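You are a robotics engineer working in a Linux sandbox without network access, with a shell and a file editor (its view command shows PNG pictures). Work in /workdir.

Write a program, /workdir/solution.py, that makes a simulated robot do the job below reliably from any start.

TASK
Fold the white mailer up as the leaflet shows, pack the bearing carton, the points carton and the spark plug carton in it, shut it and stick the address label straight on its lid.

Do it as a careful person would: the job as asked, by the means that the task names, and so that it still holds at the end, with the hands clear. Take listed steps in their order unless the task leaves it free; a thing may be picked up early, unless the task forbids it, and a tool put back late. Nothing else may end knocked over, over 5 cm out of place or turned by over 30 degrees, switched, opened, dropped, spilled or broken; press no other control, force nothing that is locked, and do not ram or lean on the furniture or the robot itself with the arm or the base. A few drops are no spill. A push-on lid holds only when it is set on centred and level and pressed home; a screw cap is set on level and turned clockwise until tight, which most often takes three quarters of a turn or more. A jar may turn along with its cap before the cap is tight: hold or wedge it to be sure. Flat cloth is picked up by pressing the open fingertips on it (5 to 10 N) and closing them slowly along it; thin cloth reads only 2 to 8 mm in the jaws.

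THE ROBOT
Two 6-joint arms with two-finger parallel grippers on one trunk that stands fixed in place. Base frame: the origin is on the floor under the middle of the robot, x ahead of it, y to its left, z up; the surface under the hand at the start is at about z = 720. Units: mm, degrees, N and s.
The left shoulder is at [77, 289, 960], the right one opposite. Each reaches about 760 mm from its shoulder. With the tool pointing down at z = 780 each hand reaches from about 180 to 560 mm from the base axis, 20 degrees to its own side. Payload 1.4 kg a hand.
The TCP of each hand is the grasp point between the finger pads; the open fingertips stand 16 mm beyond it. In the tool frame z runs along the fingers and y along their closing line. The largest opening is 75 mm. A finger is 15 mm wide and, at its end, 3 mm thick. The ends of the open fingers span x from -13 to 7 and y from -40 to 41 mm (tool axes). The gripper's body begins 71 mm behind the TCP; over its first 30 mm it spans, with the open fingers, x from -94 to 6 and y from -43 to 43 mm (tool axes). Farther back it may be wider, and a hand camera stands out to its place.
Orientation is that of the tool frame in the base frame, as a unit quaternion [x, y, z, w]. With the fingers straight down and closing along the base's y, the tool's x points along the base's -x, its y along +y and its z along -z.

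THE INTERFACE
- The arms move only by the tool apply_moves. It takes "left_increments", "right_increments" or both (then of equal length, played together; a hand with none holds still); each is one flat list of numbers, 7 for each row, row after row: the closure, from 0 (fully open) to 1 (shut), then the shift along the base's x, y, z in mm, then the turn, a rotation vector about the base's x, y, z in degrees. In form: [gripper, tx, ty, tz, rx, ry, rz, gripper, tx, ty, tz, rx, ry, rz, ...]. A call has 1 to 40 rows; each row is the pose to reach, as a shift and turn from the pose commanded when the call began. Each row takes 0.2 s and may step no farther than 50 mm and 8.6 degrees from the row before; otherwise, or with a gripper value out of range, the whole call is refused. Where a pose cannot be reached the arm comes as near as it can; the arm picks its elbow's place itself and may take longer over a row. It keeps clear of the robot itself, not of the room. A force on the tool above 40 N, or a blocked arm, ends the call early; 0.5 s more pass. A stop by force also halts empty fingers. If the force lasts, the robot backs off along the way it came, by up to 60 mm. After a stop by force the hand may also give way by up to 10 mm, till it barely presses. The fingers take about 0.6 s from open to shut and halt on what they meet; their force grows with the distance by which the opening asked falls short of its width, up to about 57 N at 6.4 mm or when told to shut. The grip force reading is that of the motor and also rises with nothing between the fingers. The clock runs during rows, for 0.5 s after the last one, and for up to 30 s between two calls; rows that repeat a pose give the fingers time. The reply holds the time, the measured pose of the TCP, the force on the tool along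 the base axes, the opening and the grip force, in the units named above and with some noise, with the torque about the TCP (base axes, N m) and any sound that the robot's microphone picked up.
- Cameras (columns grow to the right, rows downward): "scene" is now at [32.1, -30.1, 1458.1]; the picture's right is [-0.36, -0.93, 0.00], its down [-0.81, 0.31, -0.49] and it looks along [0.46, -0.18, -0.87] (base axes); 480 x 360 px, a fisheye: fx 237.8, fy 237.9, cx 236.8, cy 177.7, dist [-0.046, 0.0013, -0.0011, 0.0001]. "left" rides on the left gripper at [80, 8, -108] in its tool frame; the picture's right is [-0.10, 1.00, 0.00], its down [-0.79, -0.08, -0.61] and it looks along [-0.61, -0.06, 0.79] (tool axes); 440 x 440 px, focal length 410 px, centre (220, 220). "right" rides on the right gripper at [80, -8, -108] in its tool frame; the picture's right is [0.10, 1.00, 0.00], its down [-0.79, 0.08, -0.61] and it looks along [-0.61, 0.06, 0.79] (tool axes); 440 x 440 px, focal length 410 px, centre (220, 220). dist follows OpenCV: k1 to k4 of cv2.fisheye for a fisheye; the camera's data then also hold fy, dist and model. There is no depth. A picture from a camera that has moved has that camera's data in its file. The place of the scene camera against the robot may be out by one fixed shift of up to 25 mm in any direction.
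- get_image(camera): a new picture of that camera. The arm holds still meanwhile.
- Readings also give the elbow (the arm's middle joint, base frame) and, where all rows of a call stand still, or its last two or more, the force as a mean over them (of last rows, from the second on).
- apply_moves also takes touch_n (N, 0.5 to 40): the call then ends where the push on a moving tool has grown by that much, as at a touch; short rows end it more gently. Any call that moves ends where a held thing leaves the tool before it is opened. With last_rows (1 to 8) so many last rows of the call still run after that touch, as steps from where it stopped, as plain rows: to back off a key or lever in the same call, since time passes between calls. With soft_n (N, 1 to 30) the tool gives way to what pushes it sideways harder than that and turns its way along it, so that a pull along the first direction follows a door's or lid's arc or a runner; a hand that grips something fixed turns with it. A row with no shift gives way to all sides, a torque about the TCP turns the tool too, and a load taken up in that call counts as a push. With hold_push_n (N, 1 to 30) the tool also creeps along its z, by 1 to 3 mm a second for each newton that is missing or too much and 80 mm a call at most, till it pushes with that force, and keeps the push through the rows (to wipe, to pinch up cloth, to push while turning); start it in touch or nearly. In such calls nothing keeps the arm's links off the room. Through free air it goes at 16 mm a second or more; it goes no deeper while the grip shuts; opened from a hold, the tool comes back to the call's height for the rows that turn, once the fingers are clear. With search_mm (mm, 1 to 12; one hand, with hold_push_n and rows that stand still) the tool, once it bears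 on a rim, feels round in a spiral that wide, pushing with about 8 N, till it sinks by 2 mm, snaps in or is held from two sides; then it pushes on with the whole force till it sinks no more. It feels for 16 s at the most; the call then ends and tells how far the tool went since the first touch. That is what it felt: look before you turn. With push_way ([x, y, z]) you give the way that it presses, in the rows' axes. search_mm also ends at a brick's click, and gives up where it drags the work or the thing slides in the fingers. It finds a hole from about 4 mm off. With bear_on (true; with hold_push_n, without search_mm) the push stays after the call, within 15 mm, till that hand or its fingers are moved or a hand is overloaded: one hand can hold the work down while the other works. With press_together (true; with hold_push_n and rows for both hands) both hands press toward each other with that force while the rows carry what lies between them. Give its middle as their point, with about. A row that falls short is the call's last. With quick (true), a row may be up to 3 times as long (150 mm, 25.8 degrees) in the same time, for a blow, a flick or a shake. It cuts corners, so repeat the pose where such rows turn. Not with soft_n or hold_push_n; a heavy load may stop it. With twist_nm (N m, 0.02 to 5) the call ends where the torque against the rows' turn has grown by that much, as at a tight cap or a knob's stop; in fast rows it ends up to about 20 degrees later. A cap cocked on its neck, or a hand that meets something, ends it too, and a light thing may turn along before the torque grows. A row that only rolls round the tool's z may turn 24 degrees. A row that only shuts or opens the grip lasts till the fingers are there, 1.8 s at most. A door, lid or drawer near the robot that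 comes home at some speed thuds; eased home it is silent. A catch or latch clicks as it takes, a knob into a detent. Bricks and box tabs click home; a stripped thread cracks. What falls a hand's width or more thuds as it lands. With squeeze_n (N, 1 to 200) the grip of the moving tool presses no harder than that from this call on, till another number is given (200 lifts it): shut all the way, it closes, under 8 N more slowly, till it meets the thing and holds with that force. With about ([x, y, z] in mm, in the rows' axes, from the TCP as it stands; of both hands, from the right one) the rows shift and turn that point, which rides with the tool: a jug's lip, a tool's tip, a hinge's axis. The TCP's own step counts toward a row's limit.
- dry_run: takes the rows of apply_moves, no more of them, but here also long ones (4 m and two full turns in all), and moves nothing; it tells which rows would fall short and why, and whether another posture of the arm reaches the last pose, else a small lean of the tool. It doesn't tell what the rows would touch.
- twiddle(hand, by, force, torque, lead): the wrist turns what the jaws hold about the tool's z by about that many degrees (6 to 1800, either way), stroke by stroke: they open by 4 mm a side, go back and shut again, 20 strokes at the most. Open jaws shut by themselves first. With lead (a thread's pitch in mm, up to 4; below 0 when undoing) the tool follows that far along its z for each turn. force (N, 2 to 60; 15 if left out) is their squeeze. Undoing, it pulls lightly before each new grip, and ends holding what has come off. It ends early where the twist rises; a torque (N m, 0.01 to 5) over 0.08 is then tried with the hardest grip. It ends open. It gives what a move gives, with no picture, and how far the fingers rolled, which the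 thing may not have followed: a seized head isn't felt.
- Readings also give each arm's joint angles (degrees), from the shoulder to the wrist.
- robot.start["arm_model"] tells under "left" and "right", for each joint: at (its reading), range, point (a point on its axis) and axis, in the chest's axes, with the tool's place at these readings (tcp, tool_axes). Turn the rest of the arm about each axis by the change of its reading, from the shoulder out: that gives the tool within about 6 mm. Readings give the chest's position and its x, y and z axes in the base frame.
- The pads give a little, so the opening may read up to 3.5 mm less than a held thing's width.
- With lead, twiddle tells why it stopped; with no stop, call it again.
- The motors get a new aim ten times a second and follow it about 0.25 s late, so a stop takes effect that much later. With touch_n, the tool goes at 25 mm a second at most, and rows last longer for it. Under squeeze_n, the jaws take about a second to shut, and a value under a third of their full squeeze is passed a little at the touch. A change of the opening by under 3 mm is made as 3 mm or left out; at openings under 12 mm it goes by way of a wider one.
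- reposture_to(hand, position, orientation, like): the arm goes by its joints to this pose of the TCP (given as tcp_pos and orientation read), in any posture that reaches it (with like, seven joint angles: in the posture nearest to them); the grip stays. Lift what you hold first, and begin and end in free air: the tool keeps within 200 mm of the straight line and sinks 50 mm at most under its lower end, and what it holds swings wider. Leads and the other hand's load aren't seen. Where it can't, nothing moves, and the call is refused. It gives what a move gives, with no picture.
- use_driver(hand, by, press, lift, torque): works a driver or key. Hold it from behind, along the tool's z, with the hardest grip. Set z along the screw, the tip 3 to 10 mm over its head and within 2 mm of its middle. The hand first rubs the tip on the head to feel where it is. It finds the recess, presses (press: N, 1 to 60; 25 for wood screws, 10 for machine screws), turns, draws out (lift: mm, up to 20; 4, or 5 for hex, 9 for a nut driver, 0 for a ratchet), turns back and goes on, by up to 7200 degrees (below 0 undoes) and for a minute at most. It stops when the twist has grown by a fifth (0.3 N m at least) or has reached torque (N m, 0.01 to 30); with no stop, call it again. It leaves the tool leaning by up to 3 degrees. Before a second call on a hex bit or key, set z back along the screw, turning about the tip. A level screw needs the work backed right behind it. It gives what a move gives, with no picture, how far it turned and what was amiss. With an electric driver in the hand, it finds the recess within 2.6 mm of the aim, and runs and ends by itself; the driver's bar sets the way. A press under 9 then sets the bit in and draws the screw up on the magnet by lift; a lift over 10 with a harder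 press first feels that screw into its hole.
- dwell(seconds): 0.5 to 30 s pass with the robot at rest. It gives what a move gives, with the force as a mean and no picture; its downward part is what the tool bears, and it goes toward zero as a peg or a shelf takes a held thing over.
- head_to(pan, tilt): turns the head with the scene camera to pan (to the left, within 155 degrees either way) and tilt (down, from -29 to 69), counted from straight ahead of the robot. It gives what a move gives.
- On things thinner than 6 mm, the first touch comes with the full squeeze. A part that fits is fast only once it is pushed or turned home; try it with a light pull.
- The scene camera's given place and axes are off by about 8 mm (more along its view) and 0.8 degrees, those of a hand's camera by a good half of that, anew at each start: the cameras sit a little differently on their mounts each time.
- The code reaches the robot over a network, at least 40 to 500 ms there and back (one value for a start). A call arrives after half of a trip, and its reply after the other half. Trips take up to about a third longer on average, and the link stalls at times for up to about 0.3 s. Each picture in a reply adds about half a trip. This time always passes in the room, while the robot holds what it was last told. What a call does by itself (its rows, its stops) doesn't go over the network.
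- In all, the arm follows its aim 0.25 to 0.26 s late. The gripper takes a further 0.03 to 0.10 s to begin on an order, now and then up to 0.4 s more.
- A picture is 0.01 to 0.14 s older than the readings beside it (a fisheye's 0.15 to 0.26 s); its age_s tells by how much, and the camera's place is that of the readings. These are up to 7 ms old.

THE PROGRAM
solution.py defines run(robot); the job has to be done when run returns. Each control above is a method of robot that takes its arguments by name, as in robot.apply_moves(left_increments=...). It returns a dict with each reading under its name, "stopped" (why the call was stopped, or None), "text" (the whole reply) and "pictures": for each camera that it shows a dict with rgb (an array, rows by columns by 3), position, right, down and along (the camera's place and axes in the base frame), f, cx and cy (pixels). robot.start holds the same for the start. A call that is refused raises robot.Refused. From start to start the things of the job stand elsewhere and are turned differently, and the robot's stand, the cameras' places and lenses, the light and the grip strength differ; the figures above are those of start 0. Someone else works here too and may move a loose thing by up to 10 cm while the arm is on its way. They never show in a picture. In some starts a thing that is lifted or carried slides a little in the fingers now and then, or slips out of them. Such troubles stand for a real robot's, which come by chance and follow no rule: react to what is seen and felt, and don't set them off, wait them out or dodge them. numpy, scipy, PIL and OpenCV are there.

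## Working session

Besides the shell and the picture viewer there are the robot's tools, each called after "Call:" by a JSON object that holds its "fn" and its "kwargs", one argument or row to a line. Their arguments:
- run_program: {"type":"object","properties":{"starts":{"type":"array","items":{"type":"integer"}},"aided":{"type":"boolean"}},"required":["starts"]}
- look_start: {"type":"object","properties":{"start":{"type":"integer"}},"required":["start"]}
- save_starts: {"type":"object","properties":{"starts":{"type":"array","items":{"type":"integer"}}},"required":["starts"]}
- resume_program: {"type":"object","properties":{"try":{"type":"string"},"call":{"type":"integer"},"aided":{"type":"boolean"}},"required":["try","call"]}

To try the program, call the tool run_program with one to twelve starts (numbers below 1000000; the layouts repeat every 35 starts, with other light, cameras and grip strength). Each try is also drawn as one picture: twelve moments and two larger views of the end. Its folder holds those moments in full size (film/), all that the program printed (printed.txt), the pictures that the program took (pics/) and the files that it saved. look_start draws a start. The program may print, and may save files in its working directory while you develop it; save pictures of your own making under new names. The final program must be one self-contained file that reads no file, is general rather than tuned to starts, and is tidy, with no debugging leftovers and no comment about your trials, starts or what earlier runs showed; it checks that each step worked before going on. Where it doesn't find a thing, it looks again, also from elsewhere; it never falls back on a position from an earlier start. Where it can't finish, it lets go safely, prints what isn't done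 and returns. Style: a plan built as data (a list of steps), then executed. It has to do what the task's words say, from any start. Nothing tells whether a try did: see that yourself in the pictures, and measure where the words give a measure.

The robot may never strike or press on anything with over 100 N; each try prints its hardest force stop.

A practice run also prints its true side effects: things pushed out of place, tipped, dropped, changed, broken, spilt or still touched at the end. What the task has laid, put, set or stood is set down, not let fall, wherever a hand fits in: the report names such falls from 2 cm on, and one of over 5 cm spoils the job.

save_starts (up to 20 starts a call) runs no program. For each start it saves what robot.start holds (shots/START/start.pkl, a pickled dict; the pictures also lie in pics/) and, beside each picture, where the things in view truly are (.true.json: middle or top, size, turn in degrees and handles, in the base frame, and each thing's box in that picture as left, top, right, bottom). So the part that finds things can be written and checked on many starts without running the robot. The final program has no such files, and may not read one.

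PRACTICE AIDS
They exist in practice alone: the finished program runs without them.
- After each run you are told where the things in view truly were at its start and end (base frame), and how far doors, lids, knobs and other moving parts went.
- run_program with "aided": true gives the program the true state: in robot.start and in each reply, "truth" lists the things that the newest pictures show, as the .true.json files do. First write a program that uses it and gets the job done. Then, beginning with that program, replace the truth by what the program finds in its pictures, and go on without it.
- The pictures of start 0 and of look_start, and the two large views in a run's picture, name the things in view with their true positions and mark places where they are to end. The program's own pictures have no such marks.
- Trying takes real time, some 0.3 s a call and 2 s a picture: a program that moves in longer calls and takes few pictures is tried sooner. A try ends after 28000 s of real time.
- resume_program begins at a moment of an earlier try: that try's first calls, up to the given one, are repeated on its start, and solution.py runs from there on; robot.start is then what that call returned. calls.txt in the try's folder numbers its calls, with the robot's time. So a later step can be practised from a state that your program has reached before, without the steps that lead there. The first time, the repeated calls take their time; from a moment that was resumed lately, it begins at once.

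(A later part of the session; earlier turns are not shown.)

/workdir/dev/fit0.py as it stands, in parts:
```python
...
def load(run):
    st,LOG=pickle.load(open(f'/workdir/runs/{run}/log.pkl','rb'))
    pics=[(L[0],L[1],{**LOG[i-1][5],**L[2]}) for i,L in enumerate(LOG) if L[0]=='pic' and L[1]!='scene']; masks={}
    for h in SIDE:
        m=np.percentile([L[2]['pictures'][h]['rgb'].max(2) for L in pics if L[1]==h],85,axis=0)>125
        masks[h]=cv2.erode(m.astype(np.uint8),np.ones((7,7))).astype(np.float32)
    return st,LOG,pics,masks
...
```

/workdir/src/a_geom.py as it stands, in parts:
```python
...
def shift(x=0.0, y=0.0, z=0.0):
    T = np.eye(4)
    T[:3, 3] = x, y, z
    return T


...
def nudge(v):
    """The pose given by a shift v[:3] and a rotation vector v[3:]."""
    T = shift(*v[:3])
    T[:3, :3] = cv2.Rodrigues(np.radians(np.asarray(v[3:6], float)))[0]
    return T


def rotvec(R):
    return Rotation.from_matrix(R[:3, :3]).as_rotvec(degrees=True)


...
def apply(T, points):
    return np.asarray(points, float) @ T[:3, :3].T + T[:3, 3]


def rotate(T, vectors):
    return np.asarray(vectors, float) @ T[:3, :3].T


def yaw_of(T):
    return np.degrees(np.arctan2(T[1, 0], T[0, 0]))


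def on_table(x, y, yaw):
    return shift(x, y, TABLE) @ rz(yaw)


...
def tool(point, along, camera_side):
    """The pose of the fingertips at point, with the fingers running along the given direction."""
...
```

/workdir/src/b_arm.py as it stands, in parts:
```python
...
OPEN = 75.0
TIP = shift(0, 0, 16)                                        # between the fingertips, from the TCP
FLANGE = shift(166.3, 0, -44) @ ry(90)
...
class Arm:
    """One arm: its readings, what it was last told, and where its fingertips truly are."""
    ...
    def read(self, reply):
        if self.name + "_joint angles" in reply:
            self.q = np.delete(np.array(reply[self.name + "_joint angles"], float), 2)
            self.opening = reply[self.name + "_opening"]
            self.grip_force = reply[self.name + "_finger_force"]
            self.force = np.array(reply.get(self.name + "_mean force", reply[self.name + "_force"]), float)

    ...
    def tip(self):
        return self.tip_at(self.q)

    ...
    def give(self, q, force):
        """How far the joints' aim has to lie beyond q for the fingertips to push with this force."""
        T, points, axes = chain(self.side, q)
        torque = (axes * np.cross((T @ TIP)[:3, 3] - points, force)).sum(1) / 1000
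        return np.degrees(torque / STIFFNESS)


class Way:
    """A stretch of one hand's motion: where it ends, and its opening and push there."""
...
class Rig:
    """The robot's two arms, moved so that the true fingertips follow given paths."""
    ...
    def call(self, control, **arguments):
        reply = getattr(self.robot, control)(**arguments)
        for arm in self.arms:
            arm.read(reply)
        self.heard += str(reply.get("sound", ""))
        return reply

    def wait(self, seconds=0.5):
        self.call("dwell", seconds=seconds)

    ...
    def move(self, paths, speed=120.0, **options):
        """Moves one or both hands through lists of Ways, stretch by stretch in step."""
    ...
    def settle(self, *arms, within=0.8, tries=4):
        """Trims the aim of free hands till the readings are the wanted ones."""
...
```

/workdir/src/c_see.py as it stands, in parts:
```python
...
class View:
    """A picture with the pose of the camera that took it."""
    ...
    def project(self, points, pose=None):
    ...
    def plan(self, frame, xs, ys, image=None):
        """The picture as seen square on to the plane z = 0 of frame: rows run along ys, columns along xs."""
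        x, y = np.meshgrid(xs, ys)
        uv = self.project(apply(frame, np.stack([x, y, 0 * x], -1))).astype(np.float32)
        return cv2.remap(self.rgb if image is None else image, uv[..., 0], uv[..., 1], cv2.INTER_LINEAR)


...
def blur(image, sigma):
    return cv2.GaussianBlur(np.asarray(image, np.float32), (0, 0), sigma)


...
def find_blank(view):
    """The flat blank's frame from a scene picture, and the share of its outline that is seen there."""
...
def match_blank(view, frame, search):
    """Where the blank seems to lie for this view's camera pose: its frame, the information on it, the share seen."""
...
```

View /workdir/v/a.png

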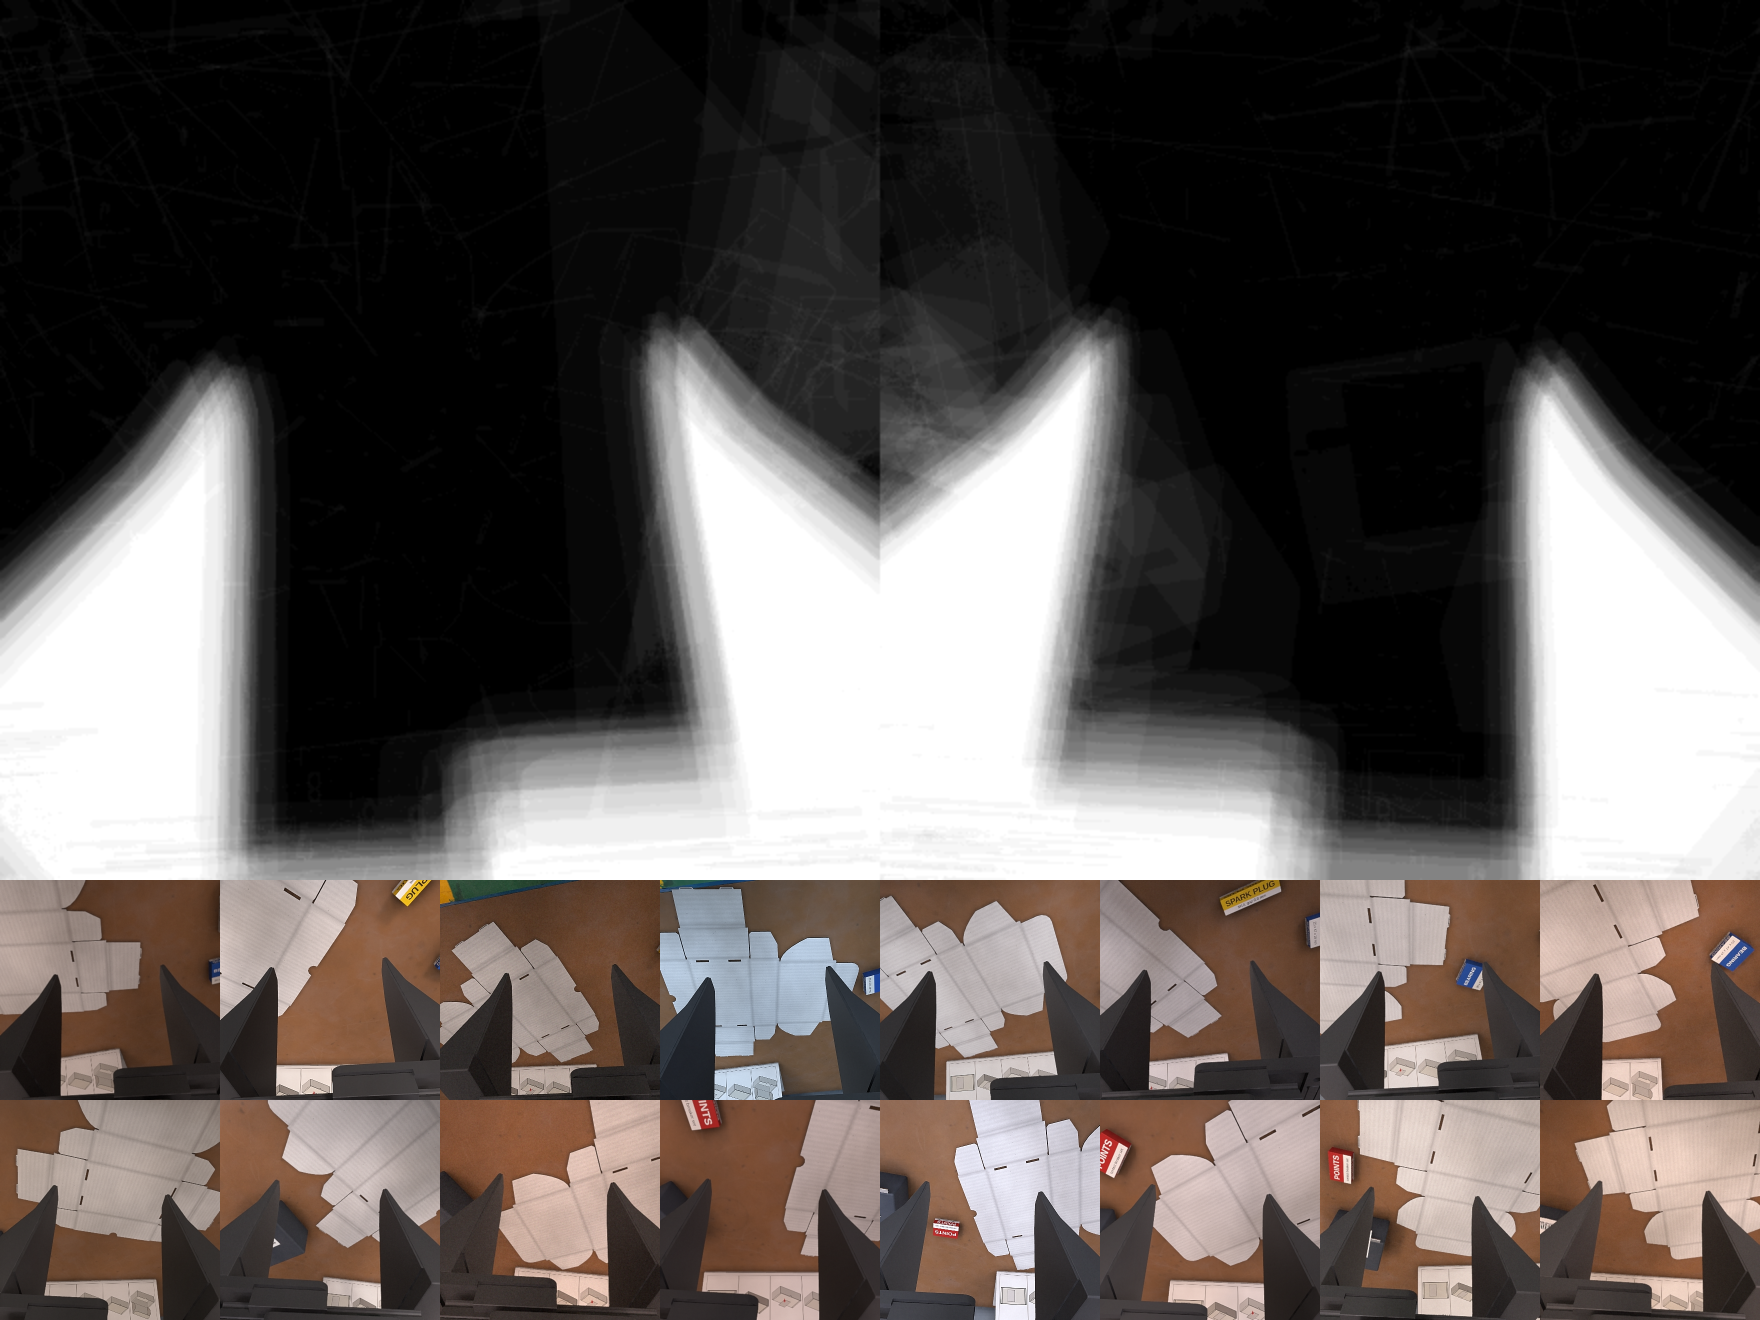

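```bash
cd /workdir; cat > src/d_cal.py <<'E'
# ---------------------------------------------------------------- calibration

class Survey:
    """Works out the errors of the arms and cameras from pictures of the flat blank."""

    def __init__(self, arms):
        self.arms = arms
        self.places = []            # x, y and yaw of the blank, each time that it has lain still
        self.sightings = []
        self.tips = {}              # where each hand's camera shows its open fingertips
        self.scene_error = np.zeros(6)

    def add(self, arm, view, given, frame, information):
        """Notes a sighting by an arm's camera, or by the scene camera, whose pose is read as given."""
        slack = np.diag([0.5, 0.5, 0.5, 0.15, 0.15, 0.15]) ** 2
        weight = np.linalg.cholesky(np.linalg.inv(np.linalg.inv(information + 1e-4 * np.eye(6)) + slack)).T
        self.sightings.append((arm, given, inv(view.pose) @ frame, weight, len(self.places) - 1))

    def solve(self):
        count = len(ARM_MEAN)
        for_arm = {arm: slice(k * count, (k + 1) * count) for k, arm in enumerate(self.arms)}
        scene, places = slice(2 * count, 2 * count + 6), slice(2 * count + 6, None)
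        mean = np.r_[ARM_MEAN, ARM_MEAN, np.zeros(6)]
        spread = np.r_[ARM_SPREAD, ARM_SPREAD, 14, 14, 16, 0.8, 0.8, 0.8]

        def misses(x, sighting):
            arm, given, seen, weight, place = sighting
            camera = given @ nudge(x[scene]) if arm is None else arm.camera(given, x[for_arm[arm]])
            T = inv(camera @ seen) @ on_table(*x[places][3 * place:3 * place + 3])
            return weight @ np.r_[T[:3, 3], rotvec(T)]

        def tip_misses(x, arm):
            view, pixels = self.tips[arm]
            return (view.project(OPEN_TIPS, arm.lens @ nudge(x[for_arm[arm]][MOUNT])) - pixels).ravel() / 1.2

        x = np.r_[self.arms[0].errors, self.arms[1].errors, self.scene_error, np.ravel(self.places)]
        index = np.arange(len(x))
        terms = [(misses, s, np.r_[index[scene if s[0] is None else for_arm[s[0]]], index[places][3 * s[4]:3 * s[4] + 3]])
                 for s in self.sightings] + [(tip_misses, arm, index[for_arm[arm]][MOUNT]) for arm in self.tips]
        for _ in range(3):
            normal = np.diag(np.r_[spread ** -2.0, np.full(len(x) - len(spread), 1e-6)])
            gradient = np.r_[(x[:len(mean)] - mean) / spread ** 2, np.zeros(len(x) - len(spread))]
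            sizes = []
            for function, item, used in terms:
                miss = function(x, item)
                slope = np.array([function(x + 0.01 * (index == k), item) - miss for k in used]).T / 0.01
                weight = 1 / np.sqrt(1 + miss @ miss / 25)
                normal[np.ix_(used, used)] += weight * slope.T @ slope
                gradient[used] += weight * slope.T @ miss
                sizes.append(np.linalg.norm(miss))
            x = x - np.linalg.solve(normal, gradient)
        for arm in self.arms:
            arm.errors = x[for_arm[arm]]
        self.scene_error, self.places = x[scene], list(x[places].reshape(-1, 3))
        return np.array(sizes)


def find_tips(views):
    """The pixels of the two fingertips, from pictures of one hand's camera with its fingers open."""
    bright = blur(np.max([v.rgb[..., 0] / np.percentile(v.rgb[..., 0], 90) for v in views], 0), 0.7)
    dark = cv2.morphologyEx((bright < 0.62).astype(np.uint8), cv2.MORPH_OPEN, np.ones((3, 3)))
    labels = cv2.connectedComponents(dark)[1]
    hand = labels == np.bincount(labels[-3:].ravel(), dark[-3:].ravel()).argmax()
    tips = []
    for first in (0, hand.shape[1] // 2):
        rows, columns = np.nonzero(hand[:, first:first + hand.shape[1] // 2])
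        tips.append([first + columns[rows <= rows.min() + 3].mean(), rows.min() - 0.5])
    return np.array(tips), hand


OPEN_TIPS = np.array([[6.0, -39, 16], [6.0, 39, 16]])


E
cat > /tmp/d.py <<'E'
import pickle,time,sys
exec(''.join(open(f'/workdir/src/{n}.py').read() for n in ['a_geom','b_arm','c_see','d_cal']))
np.set_printoptions(precision=2,suppress=True,linewidth=200)
for run in ['006_start25','006_start18']:
    st,LOG=pickle.load(open(f'/workdir/runs/{run}/log.pkl','rb'))
    pics=[(L[1],{**LOG[i-1][5],**L[2]}) for i,L in enumerate(LOG) if L[0]=='pic']
    arms={h:Arm(h,st) for h in ('left','right')}; S=Survey(list(arms.values()))
    t=time.time(); v=View(pics[0][1]['pictures']['scene']); F,sh=find_blank(v); print(F[:2,3],yaw_of(F),sh,time.time()-t)
    S.places.append([*F[:2,3],yaw_of(F)]); fr,I,sh=match_blank(v,F,3); S.add(None,v,v.pose,fr,I); print(sh)
    TIPS={}
    for h,a in arms.items():
        V=[(View(r['pictures'][h]),np.delete(r[h+'_joint angles'],2)) for k,r in pics if k==h]
        tips,hand=find_tips([v for v,q in V]); TIPS[h]=(V[0][0],tips)
        for i,(v,q) in enumerate(V):
            v.free=1-cv2.dilate(hand.astype(np.uint8),np.ones((7,7))).astype(np.float32)
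            v.pose=a.camera(q,a.errors); fr,I,sh=match_blank(v,on_table(*S.places[0]),45 if i<2 else 15); print(round(sh,2),end=' ')
            S.add(a,v,q,fr,I)
            if i<3: S.solve()
    print(); print(S.solve(),S.places,S.scene_error,time.time()-t)
    for h,a in arms.items():
        print(h,a.errors); v,tips=TIPS[h]; C=a.lens@nudge(a.errors[MOUNT]); d=rotate(C,np.c_[(tips-v.centre)/v.focal,[1,1]])
        print(' tips at z=16',C[:3,3]+d*((16-C[2,3])/d[:,2:]))
st,LOG=pickle.load(open(f'/workdir/runs/007_start18/log.pkl','rb'))
ims=[]
for i,F in [(0,rx(90)),(4,rx(90)),(2,ry(90)@rz(90)),(6,ry(90)@rz(90))]:
    r=LOG[i][2]; [a.read(r) for a in arms.values()]; v=View(r['pictures']['left']); v.pose=arms['left'].camera(arms['left'].q,arms['left'].errors)
    T=arms['right'].tip@inv(TIP)@(shift(0,-37.5 if i==0 else 0,0))@F
    xs=np.arange(-130,120,.5);ys=np.arange(-260,40,.5)
    im=np.ascontiguousarray((255*(v.plan(T,xs,ys)/255)**.6).astype(np.uint8)[...,::-1])
    for x in range(-120,120,10):
        for y in range(-250,40,10): cv2.circle(im,(int((x+130)*2),int((y+260)*2)),2 if x%50==0 and y%50==0 else 0,(0,255,0) if x or y else (0,0,255),-1)
    ims.append(im)
cv2.imwrite('/workdir/v/a.png',np.hstack(ims))
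E
python3 /tmp/d.py
```

```text
[363.68  27.56] -76.48808694808562 0.9506437768240343 0.21235013008117676
0.9506437768240343Traceback (most recent call last):
  File "/tmp/d.py", line 13, in <module>
    tips,hand=find_tips([v for v,q in V]); TIPS[h]=(V[0][0],tips)
              ~~~~~~~~~^^^^^^^^^^^^^^^^^^
  File "<string>", line 572, in find_tips
    return umr_minimum(a, axis, None, out, keepdims, initial, where)
ValueError: zero-size array to reduction operation minimum which has no identity
```

View /workdir/v/a.png

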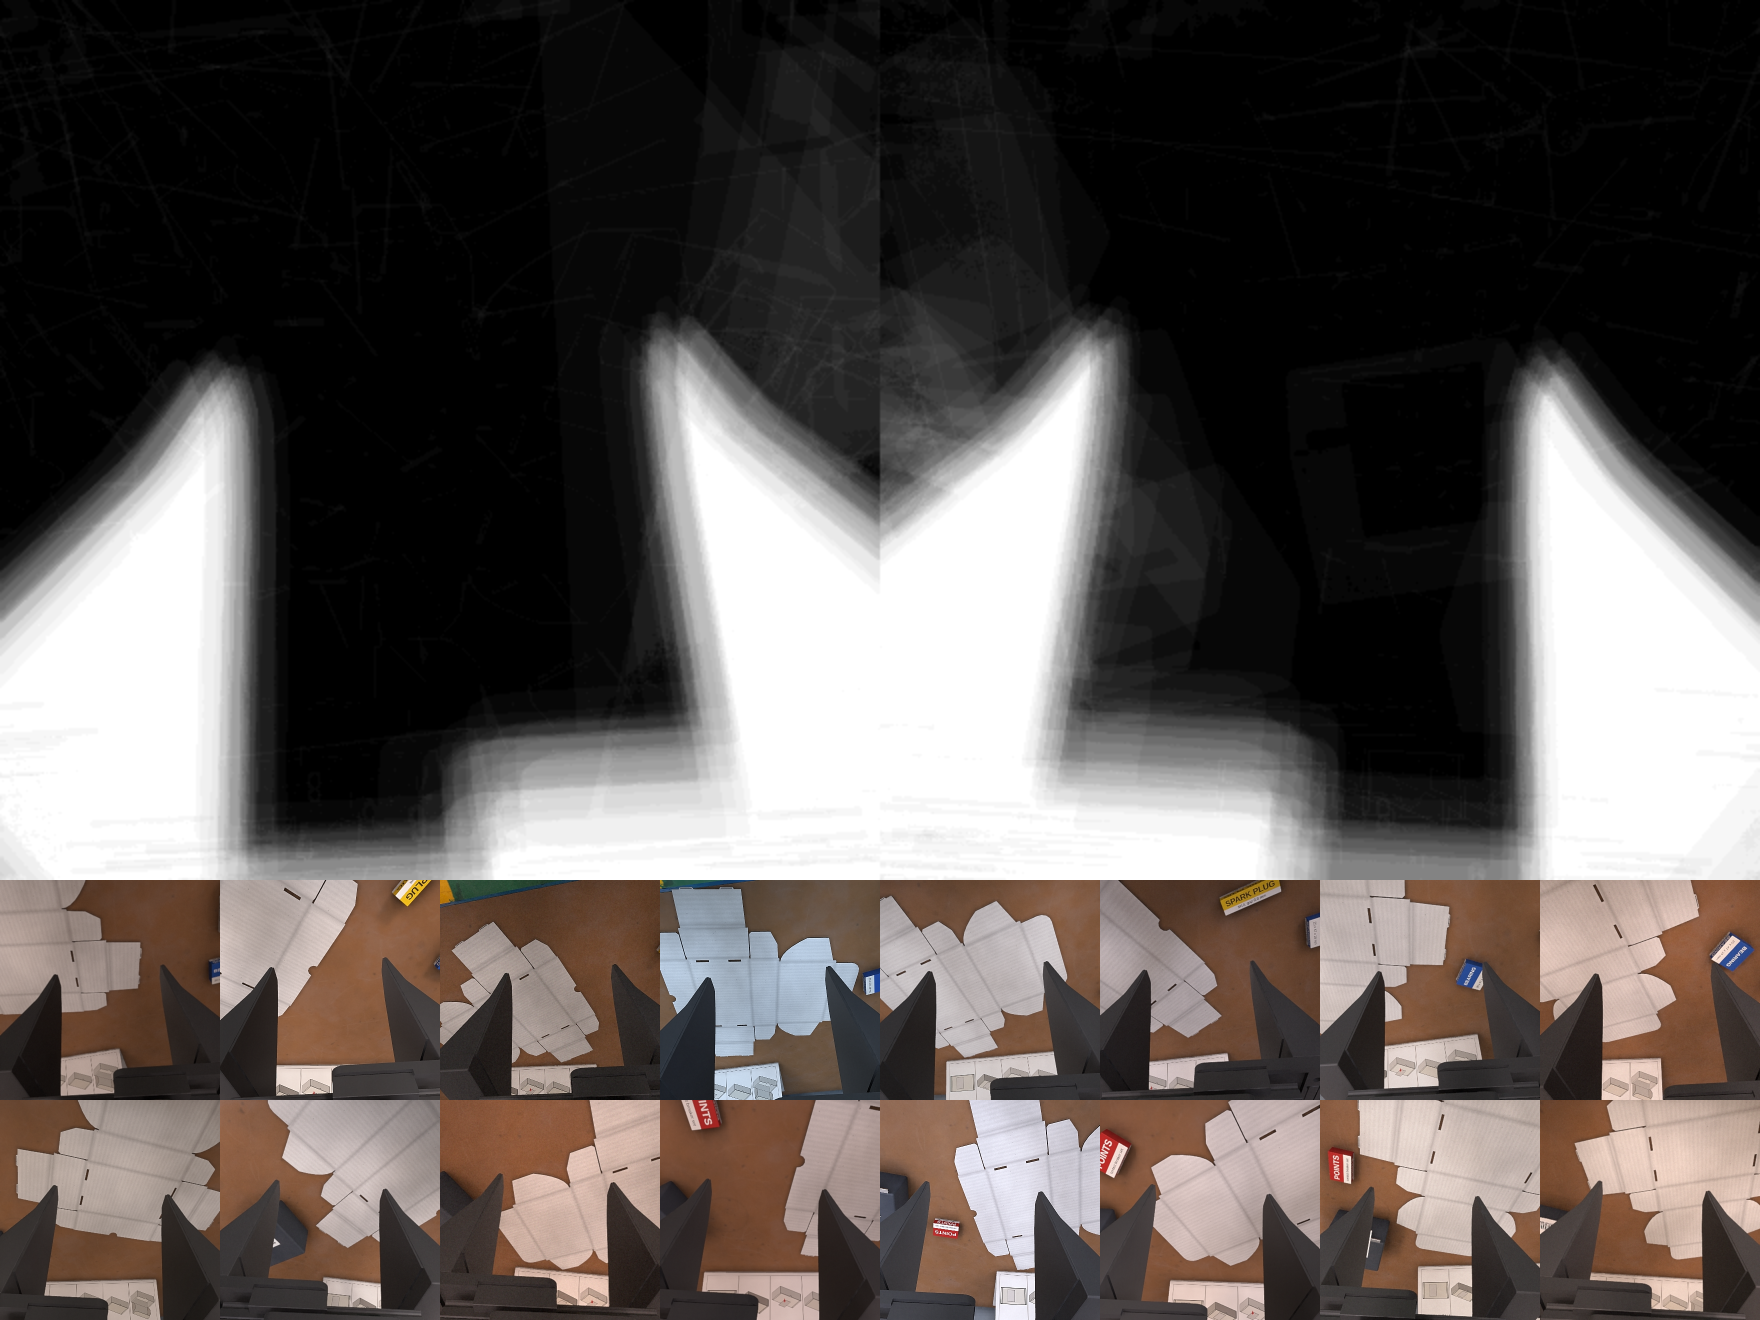

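```bash
cd /workdir; rm -f v/a.png; sed -i 's/    hand = labels == np.bincount.*/    hand = (dark > 0) \& np.isin(labels, labels[-40])/' src/d_cal.py; python3 /tmp/d.py
```

```text
[363.68  27.56] -76.48808694808562 0.9506437768240343 0.2181532382965088
0.9506437768240343
0.99 0.96 0.94 0.93 0.96 0.97 0.96 0.88 0.98 0.98 0.96 0.97 0.96 0.98 0.98 0.97 0.99 0.9 0.99 0.97 0.98 0.96 0.89 0.92 0.92 0.95 0.98 0.9 0.92 0.91 0.9 0.87 
[0.18 3.68 1.53 1.86 1.18 3.69 0.77 1.7  1.57 1.37 0.81 2.06 2.55 4.58 2.72 1.63 1.66 1.36 4.76 2.22 3.62 1.94 1.48 2.73 2.69 3.57 1.84 1.24 2.24 1.96 2.52 0.95 1.14] [array([355.8 ,  26.63, -76.97])] [-1.03  5.19 -1.16 -0.15  0.18  0.42] 6.354735612869263
left [-0.16 -0.02 -0.05 -1.17 -1.66  1.46  0.    0.06  0.14  0.74  1.94  0.54 -5.28  1.79 -3.05 -0.25 -1.02  0.   -1.08 -7.71 -8.12  0.04  0.01 -0.06 -0.56 -0.05 -0.16 -0.01 -0.27 -0.  ]
 tips at z=16 [[  4.33 -39.81  16.  ]
 [  4.44  39.86  16.  ]]
right [-0.7   0.62  0.58  1.9  -2.43  0.24  0.    0.04  0.06  0.86  1.58  0.45  6.89 -1.92 -1.84 -0.14 -1.54 -0.   -0.78 -3.58  9.24 -0.05 -0.08 -0.03 -0.19 -0.02 -0.01 -0.09 -0.18 -0.01]
 tips at z=16 [[  6.39 -39.27  16.  ]
 [  5.56  39.37  16.  ]]
[425.39  42.32] -88.33607390857632 0.8969957081545065 0.19781994819641113
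0.9592274678111588
0.99 0.98 0.98 0.98 0.99 0.98 0.94 0.99 0.99 0.99 0.98 0.96 0.96 0.99 0.98 0.96 0.97 0.97 0.91 0.89 0.96 0.96 0.98 0.87 0.98 0.98 0.98 0.93 0.97 1.0 0.96 0.93 
[0.33 1.85 1.7  1.72 2.11 2.14 1.81 2.03 2.3  1.3  5.5  3.23 3.49 1.2  1.97 2.66 2.38 1.29 1.1  1.42 1.64 3.56 3.32 1.81 2.24 3.17 3.05 2.54 1.14 1.69 1.82 1.66 1.75] [array([430.93,  24.93, -88.95])] [10.01 -8.74  9.85 -0.32  0.5   0.47] 6.137053966522217
left [ -0.15   0.09   0.08  -3.52  -3.07   2.59   0.     0.06   0.15   0.76   2.54   0.52 -10.65   4.31   0.29   0.02  -1.12   0.    -2.56  -1.17   5.76   0.37  -0.03  -0.08  -0.39  -0.01  -0.15  -0.09
  -0.03  -0.02]
 tips at z=16 [[  4.4  -40.07  16.  ]
 [  5.19  39.91  16.  ]]
right [-1.04  0.64 -0.33  3.03 -2.3  -4.13  0.    0.04  0.14  1.52  1.35  0.52  6.95 -3.03 -2.19 -0.03 -1.12 -0.   -0.01  4.56 -9.41  0.2  -0.26 -0.41 -0.24 -0.1  -0.03  0.11 -0.36 -0.07]
 tips at z=16 [[  6.86 -39.78  16.  ]
 [  7.52  37.86  16.  ]]
```

View /workdir/v/a.png

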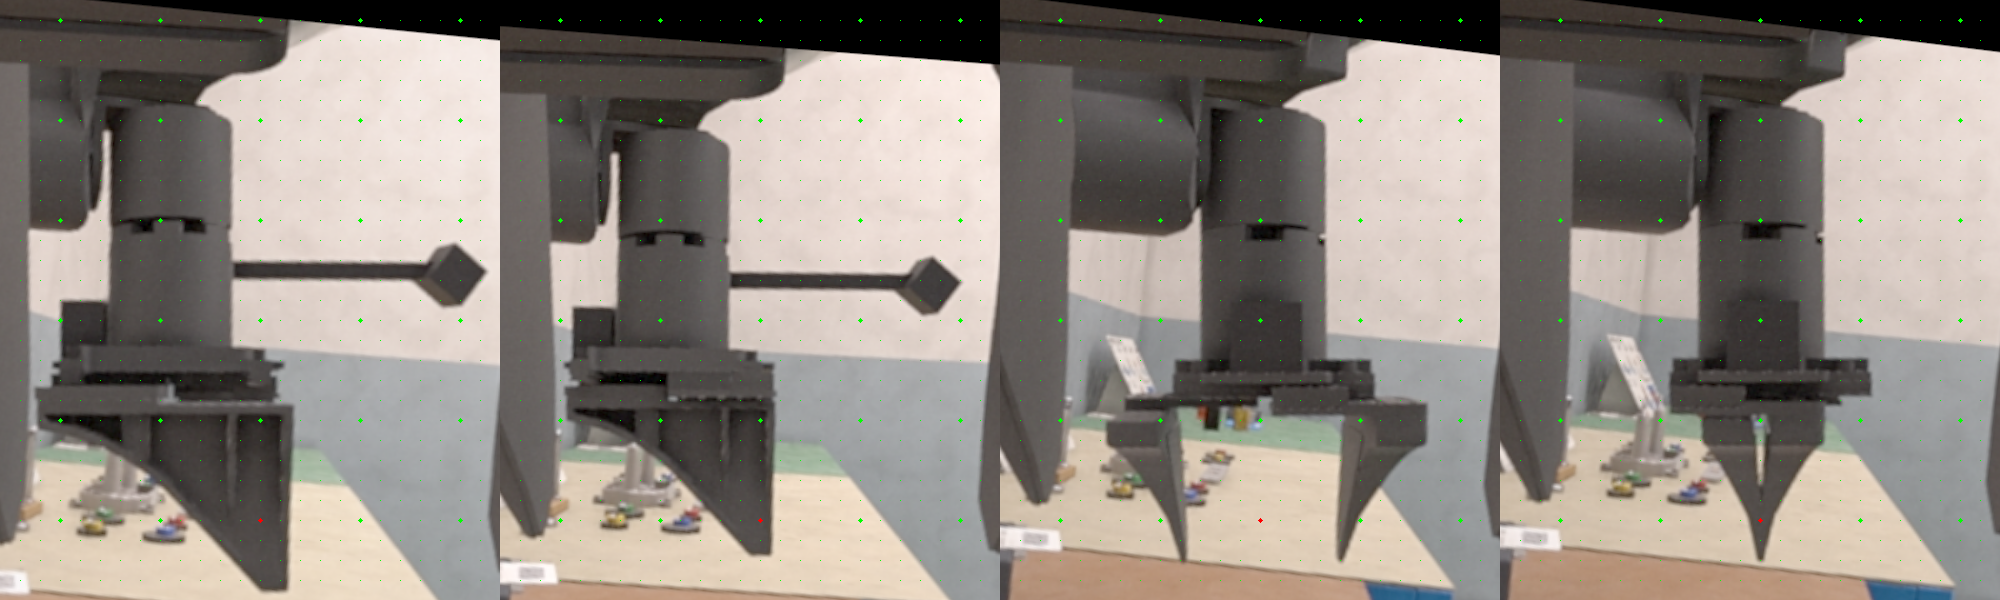

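```bash
cd /workdir; sed -i 's/^OPEN_TIPS = .*/OPEN_TIPS = np.array([[5.5, -39.5, 16], [5.5, 39.5, 16]])/' src/d_cal.py
sed -i 's/^TIP = shift(0, 0, 16) /TIP = shift(1, 0, 16) /' src/b_arm.py
cat > src/e_job.py <<'E'
# ---------------------------------------------------------------- the job

HEAD = dict(pan=0.0, tilt=58.0)


class Job:
    """The robot, and what it knows of the things on the table."""

    def __init__(self, robot):
        self.rig = Rig(robot)
        self.left, self.right = self.arms = self.rig.arms
        self.survey = Survey(self.arms)
        self.masks = {}
        self.frame = None           # the mailer's

    def look(self, arm=None):
        """A picture from an arm's camera or from the scene camera, with its corrected pose."""
        name = arm.name if arm else "scene"
        self.rig.wait()
        view = View(self.rig.call("get_image", camera=name)["pictures"][name])
        if arm:
            view.given, view.pose = arm.q, arm.camera(arm.q, arm.errors)
            view.free = self.masks.get(arm, view.free)
        else:
            view.given, view.pose = view.pose, view.pose @ nudge(self.survey.scene_error)
        return view

    def swing(self, targets, speed=200.0):
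        """Takes hands through free air, by their joints, to the given poses."""
        self.rig.move({arm: [Way(joints=arm.solve(tip)[0])] for arm, tip in targets.items()}, speed)

    def park(self, *arms):
        self.swing({arm: tool((230, 500 * arm.side, 930), -UP, rotate(rz(45 * arm.side), (-1, 0, 0))) for arm in arms})

    def survey_poses(self, arm, count):
        """Varied poses, well over the table, from which a hand's camera sees the blank."""
        random, poses = np.random.default_rng(0), []
        while len(poses) < count:
            T = rz(random.uniform(-80, 20) * arm.side) @ ry(180 - random.uniform(-20, 45)) @ rx(random.uniform(-25, 25))
            T = T @ rz(random.uniform(-100, 100))
            camera = T @ inv(TIP) @ arm.lens
            target = apply(self.frame, [random.uniform(-130, 130), random.uniform(-60, 170), 0])
            T[:3, 3] = target - rotate(camera, [0, -0.2, 1]) * random.uniform(230, 340) - camera[:3, 3]
            q, room = arm.solve(T)
            if room > 12 and camera[2, 2] < -0.55 and T[2, 3] > TABLE + 115 and 230 < T[0, 3] < 620:
                poses.append(q)
        route = [arm.goal]
        while poses:
            route.append(poses.pop(int(np.argmin([np.abs(q - route[-1]).max() for q in poses]))))
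        return route[1:]

    def calibrate(self):
        self.rig.call("head_to", **HEAD)
        self.park(*self.arms)
        view = self.look()
        self.frame, share = find_blank(view)
        self.survey.places.append([*self.frame[:2, 3], yaw_of(self.frame)])
        self.survey.add(None, view, view.given, *match_blank(view, self.frame, 3)[:2])
        for arm in self.arms:
            views = []
            for q in self.survey_poses(arm, 10):
                self.rig.move({arm: [Way(joints=q, width=OPEN)]}, 200)
                views.append(self.look(arm))
            self.park(arm)
            tips, hand = find_tips(views)
            self.survey.tips[arm] = views[0], tips
            self.masks[arm] = 1 - cv2.dilate(hand.astype(np.float32), np.ones((7, 7)))
            for k, view in enumerate(views):
                view.free, view.pose = self.masks[arm], arm.camera(view.given, arm.errors)
                frame, information, share = match_blank(view, on_table(*self.survey.places[-1]), 45 if k < 3 else 15)
                if share > 0.7:
                    self.survey.add(arm, view, view.given, frame, information)
                    sizes = self.survey.solve()
        print(sizes.round(1))
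        self.frame = on_table(*self.survey.places[-1])


E
cat > dev/devlib.py <<'E'
import pickle, os, sys, copyreg
np.set_printoptions(precision=1,suppress=True,linewidth=200)
class Spy:
    """dev wrapper: counts calls, keeps the newest truth"""
    def __init__(s,robot,n=0): s.r=robot; s.n=n; s.start=robot.start; s.Refused=robot.Refused; s.truth={t['name']:t for t in robot.start.get('truth',[])}; s.last=robot.start
    def __getattr__(s,k):
        def f(**a):
            r=getattr(s.r,k)(**a); s.n+=1; s.last=r
            s.truth={t['name']:t for t in r.get('truth',[])}
            for key in r:
                if 'sound' in key or 'hear' in key or 'short' in key or 'reach' in key: print('   [%d] %s: %s'%(s.n,key,r[key]))
            if r.get('stopped'): print('   [%d] STOP'%s.n,r['stopped'])
            return r
        return f
def _arm(name,d):
    a=Arm.__new__(Arm); a.__dict__.update(d); return a
class P(pickle.Pickler):
    def persistent_id(s,o):
        if isinstance(o,Spy): return 'spy'
        if isinstance(o,type) and globals().get(o.__name__) is o: return 'cls:'+o.__name__
    def reducer_override(s,o):
        if globals().get(type(o).__name__) is type(o) and not isinstance(o,(type,Spy)): return copyreg._reconstructor,(type(o),object,None),o.__dict__
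        return NotImplemented
def save(job,name):
    spy=job.rig.robot
    with open(f'ck_{name}.pkl','wb') as f: P(f).dump((job,spy.n))
    print('CHECKPOINT',name,'call',spy.n)
def restore(robot,run,name):
    spy=Spy(robot)
    class U(pickle.Unpickler):
        def persistent_load(s,pid): return spy if pid=='spy' else globals()[pid[4:]]
    job,spy.n=U(open(f'/workdir/runs/{run}/ck_{name}.pkl','rb')).load()
    return job
AB={'left':'L','right':'R','front':'f','back':'b','outer':'out','inner':'in','wall':'W','ear':'E','lid':'lid','wing':'wing','top':'top','tuck':'tuck','flap':''}
def angles(job):
    T=job.rig.robot.truth; s=' '.join(''.join(AB[w] for w in n.split()[2:])+'=%d'%round(t['now']) for n,t in sorted(T.items()) if 'now' in t)
    m=T.get('white mailer')
    return s+(' | %s yaw %.0f tilt %s'%([int(v) for v in m['centre']],m['yaw'],m['tilt']) if m else '')
def where(job,arm): return '%s %s F%s w%.0f'%(arm.name[0],apply(inv(job.frame),arm.tip[:3,3]),rotate(inv(job.frame),arm.force),arm.opening)
def show(job,label,*cams):
    job.rig.wait()
    for c in cams:
        r=job.rig.call('get_image',camera=c); cv2.imwrite('s_%03d_%s_%s.png'%(job.rig.robot.n,label.replace(' ','_'),c),r['pictures'][c]['rgb'][...,::-1])
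    print(f'[{job.rig.robot.n}]',label,*[where(job,a) for a in job.arms if a.tip[2,3]<915 or abs(a.tip[1,3])<400],'|',angles(job))
E
cat > dev/build.sh <<'E'
#!/bin/bash
cd /workdir; cat src/*.py dev/devlib.py $1 > solution.py; python3 -m py_compile solution.py
E
cat > dev/sheet.py <<'E'
import cv2,glob,sys,os,numpy as np
# contact sheet of the s_*.png of the newest (or given) run: sheet.py [run] [pattern] [first] [last] [size]
run=sys.argv[1] if len(sys.argv)>1 and sys.argv[1]!='-' else os.path.basename(max(glob.glob('/workdir/runs/*'),key=os.path.getmtime))
pat=sys.argv[2] if len(sys.argv)>2 else ''
f=sorted(glob.glob(f'/workdir/runs/{run}/s_*{pat}*.png'),key=lambda x:int(os.path.basename(x).split('_')[1]))
if len(sys.argv)>4: f=f[int(sys.argv[3]):int(sys.argv[4])]
S=int(sys.argv[5]) if len(sys.argv)>5 else 330
ims=[]
for x in f:
    im=cv2.imread(x); im=im[70:270,140:340] if 'scene' in x else im[::-1,::-1]
    im=cv2.resize(im,(S,S),interpolation=cv2.INTER_CUBIC if 'scene' in x else cv2.INTER_AREA); cv2.putText(im,os.path.basename(x)[2:-4],(3,14),0,.5,(0,255,255),1); ims.append(im)
if os.path.exists('/workdir/v/a.png'): os.remove('/workdir/v/a.png')
if ims:
    n=min(len(ims),1700//S); ims+=[0*ims[0]]*(-len(ims)%n)
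    cv2.imwrite('/workdir/v/a.png',np.vstack([np.hstack(ims[i:i+n]) for i in range(0,len(ims),n)]))
print(run,len(f))
E
chmod +x dev/build.sh; cat > dev/x.py <<'E'
def run(robot):
    job=Job(Spy(robot)); job.calibrate(); save(job,'cal'); print(job.frame[:2,3],yaw_of(job.frame))
    rig,L,R,B=job.rig,job.left,job.right,job.frame
    hold=lambda z:B@tool((50,0,z),(-.4,0,-1),(0,-1,0))
    job.swing({R:hold(100)}); rig.move({R:[Way(hold(15),width=0)]}); rig.settle(R); show(job,'above','scene')
    for z in (8,5,3,1,-2):
        rig.move({R:[hold(z)]},25); show(job,'z%d'%z)
    rig.move({R:[hold(3)]},25)
    for f in [(0,0,-3),(0,0,-6),(0,0,-12),(3,0,-12),(-3,0,-12),(0,3,-12),(0,-3,-12),(0,0,-8)]:
        rig.move({R:[Way(push=rotate(B,f))]},25); rig.wait(); show(job,str(f)); print('     ',(R.aim-R.q).round(2).tolist(),R.give(R.q,-R.force).round(2).tolist())
    save(job,'hold')
    t=lambda y,z:B@tool((-60,y,z),(0,sin(40),-cos(40)),(1,0,0))
    print(L.solve(t(-135,0)))
    job.swing({L:t(-140,100)}); rig.move({L:[Way(t(-135,10),width=0)]}); rig.settle(L)
    rig.move({L:[Way(t(-135,0.5),push=(0,0,-1))]},20); show(job,'down','scene','left')
    for y,z in [(-124,.5),(-115,.5),(-114,5),(-112,10),(-108,15),(-100,15),(-90,15),(-80,20),(-70,25),(-62,30)]:
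        rig.move({L:[Way(t(y,z),push=(0,0,-1 if z<1 else 0))]},15); show(job,f'{y} {z}','left')
    rig.move({L:[t(-130,30)]},30); show(job,'released','scene','left')
    rig.wait(10); show(job,'later','scene')
E
dev/build.sh dev/x.py
```

```text
(no output)
```

Call:
{"fn": "run_program", "kwargs": {
  "starts": [18],
  "aided": true
}}

```text
start 18: the program crashed; ended at 204 s after 114 calls; force stops 0; side effects: pk mailer is still touched; picture: runs/008_start18/film.png
truly, at the start (base frame, mm): white mailer middle [434.0, 31.0, 721.0], turned -88.0 degrees; bearing carton middle [612.0, 225.0, 729.0], turned 66.0 degrees; white mailer inside top [438.0, 31.0, 723.0], turned -88.0 degrees; points carton middle [446.0, -271.0, 730.0], turned -70.0 degrees; spark plug carton middle [565.0, 334.0, 732.0], turned -166.0 degrees; address label middle [598.0, -321.0, 795.0], turned -72.0 degrees; white mailer right front ear middle [347.0, -100.0, 721.0], turned to -0.0 degrees (shut 90.0, open 0.0); white mailer front wall middle [342.0, 28.0, 721.0], turned to 0.0 degrees (shut 90.0, open 0.0); white mailer right outer wall middle [438.0, -103.0, 721.0], turned to 0.0 degrees (shut 90.0, open 0.0); white mailer right wall top middle [439.0, -137.0, 721.0], turned to 0.0 degrees (shut 90.0, open 0.0); white mailer right inner wall middle [440.0, -171.0, 721.0], turned to 0.0 degrees (shut 90.0, open 0.0); white mailer left front ear middle [339.0, 155.0, 721.0], turned to -0.0 degrees (shut 90.0, open 0.0); white mailer right back ear middle [529.0, -94.0, 721.0], turned to 0.0 degrees (shut 90.0, open 0.0); white mailer left inner wall middle [428.0, 232.0, 721.0], turned to 0.0 degrees (shut 90.0, open 0.0); white mailer back wall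 middle [526.0, 33.0, 721.0], turned to -0.0 degrees (shut 90.0, open 0.0); white mailer left outer wall middle [430.0, 164.0, 721.0], turned to 0.0 degrees (shut 90.0, open 0.0)
truly, at the end (base frame, mm): white mailer middle [434.0, 31.0, 721.0], turned -88.0 degrees; bearing carton middle [612.0, 225.0, 729.0], turned 66.0 degrees; white mailer inside top [438.0, 31.0, 723.0], turned -88.0 degrees; points carton middle [446.0, -271.0, 730.0], turned -70.0 degrees; spark plug carton middle [565.0, 334.0, 732.0], turned -166.0 degrees; white mailer right outer wall middle [438.0, -103.0, 721.0], turned to 0.0 degrees (shut 90.0, open 0.0); white mailer back wall middle [526.0, 33.0, 721.0], turned to -0.0 degrees (shut 90.0, open 0.0); white mailer front wall middle [342.0, 28.0, 721.0], turned to 0.0 degrees (shut 90.0, open 0.0); white mailer right wall top middle [439.0, -137.0, 721.0], turned to -0.0 degrees (shut 90.0, open 0.0); white mailer left front ear middle [339.0, 155.0, 722.0], turned to 0.0 degrees (shut 90.0, open 0.0); white mailer right back ear middle [529.0, -94.0, 721.0], turned to 0.0 degrees (shut 90.0, open 0.0); white mailer right front ear middle [347.0, -100.0, 721.0], turned to 0.0 degrees (shut 90.0, open 0.0); white mailer right inner wall middle [440.0, -171.0, 721.0], turned to -0.0 degrees (shut 90.0, open 0.0); white mailer left outer wall middle [430.0, 164.0, 721.0], turned to 0.0 degrees (shut 90.0, open 0.0); white mailer left inner wall middle [428.0, 232.0, 721.0], turned to -0.0 degrees (shut 90.0, open 0.0); white mailer lid middle [616.0, 36.0, 721.0], turned to -0.0 degrees (shut 90.0, open 0.0)
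truly, parts that move: white mailer right front ear turns from 90 (shut) to 0 (open) degrees: -0 at the start, -0 to -0 on the way, 0 at the end; white mailer front wall turns from 90 (shut) to 0 (open) degrees: 0 at the start, 0 to 0 on the way, 0 at the end; white mailer right outer wall turns from 90 (shut) to 0 (open) degrees: 0 at the start, 0 to 0 on the way, 0 at the end; white mailer right wall top turns from 90 (shut) to 0 (open) degrees: 0 at the start, 0 to 0 on the way, -0 at the end; white mailer right inner wall turns from 90 (shut) to 0 (open) degrees: 0 at the start, 0 to 0 on the way, -0 at the end; white mailer left front ear turns from 90 (shut) to 0 (open) degrees: -0 at the start, -0 to -0 on the way, 0 at the end; white mailer right back ear turns from 90 (shut) to 0 (open) degrees: 0 at the start, 0 to 0 on the way, 0 at the end; white mailer left inner wall turns from 90 (shut) to 0 (open) degrees: 0 at the start, 0 to 0 on the way, -0 at the end
 RoutW=0 RWtop=0 | [434, 31, 721] yaw -88 tilt 0
      [0.53, 3.13, 2.88, 5.4, 3.09, -1.3] [0.42, 3.98, 3.04, 8.43, 3.35, -1.5]
[113] (0, 0, -8) r [50.4 -1.3  2.5] F[-0.4 -0.1  5. ] w0 | bW=0 fW=0 LbE=0 LoutW=0 lid=0 RbE=0 RfE=0 RinW=0 Rlidwing=0 RoutW=0 RWtop=0 | [434, 31, 721] yaw -88 tilt 0
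      [0.12, 1.69, 1.2, 1.77, 2.81, -0.88] [-0.12, 1.6, 0.83, 0.61, 2.53, -0.56]
CHECKPOINT hold call 113
(array([ 55.4,  35.6, 154. , -30.9, 125.3, 136.8]), np.float64(-21.532670421105678))
   [114] left hand out of reach, approached as far as the arm can: row 28 (row 28: joint 6 at its end (1 is at the shoulder); short by 8.0 mm and 2.0 degrees)
Traceback (most recent call last):
  File "solution.py", line 713, in run
    job.swing({L:t(-140,100)}); rig.move({L:[Way(t(-135,10),width=0)]}); rig.settle(L)
    ~~~~~~~~~^^^^^^^^^^^^^^^^^
  File "solution.py", line 608, in swing
    self.rig.move({arm: [Way(joints=arm.solve(tip)[0])] for arm, tip in targets.items()}, speed)
    ~~~~~~~~~~~~~^^^^^^^^^^^^^^^^^^^^^^^^^^^^^^^^^^^^^^^^^^^^^^^^^^^^^^^^^^^^^^^^^^^^^^^^^^^^^^^
  File "solution.py", line 309, in move
    self.send(aims, **options)
    ~~~~~~~~~^^^^^^^^^^^^^^^^^
  File "solution.py", line 280, in send
    raise Failed("a move was cut short: %s" % (reply["stopped"] or reply["text"]))
<run_path>.Failed: a move was cut short: t: 203.8
left_tcp_pos: [324.9, 136.8, 825.3]
left_orientation: [-0.618, 0.727, -0.101, 0.282]
left_force: [1.8, -0.8, -0.3]
left_wrist_torque: [0.01, 0.05, -0.05]
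left_opening: 74.9
left_finger_force: 0.0
left_joint angles: [40.8, 3.4, 0.0, 145.5, 12.7, 120.1, 116.6]
left_elbow: [87.1, 277.0, 1223.9]
left hand out of reach, approached as far as the arm can: row 28 (row 28: joint 6 at its end (1 is at the shoulder); short by 8.0 mm and 2.0 degrees)
right_tcp_pos: [434.6, -13.8, 740.8]
right_orientation: [0.016, 0.981, 0.191, 0.022]
right_force: [1.1, 1.6, 5.4]
right_wrist_torque: [0.02, -0.01, -0.03]
right_opening: 0.0
right_finger_force: 40.3
right_joint angles: [28.4, 56.0, 0.0, 81.2, 29.3, 72.2, 32.4]
right_elbow: [269.9, -186.0, 1106.9]
left joints allow a turn about the tool's z of: [250.0, 0.0]
chest position: [-0.2, 0.0, 960.1]
chest axes: [[1.0, 0.0, 0.0001], [0.0, 1.0, 0.0], [-0.0001, 0.0, 1.0]]
head pan, tilt: [0.0, 58.0]
```

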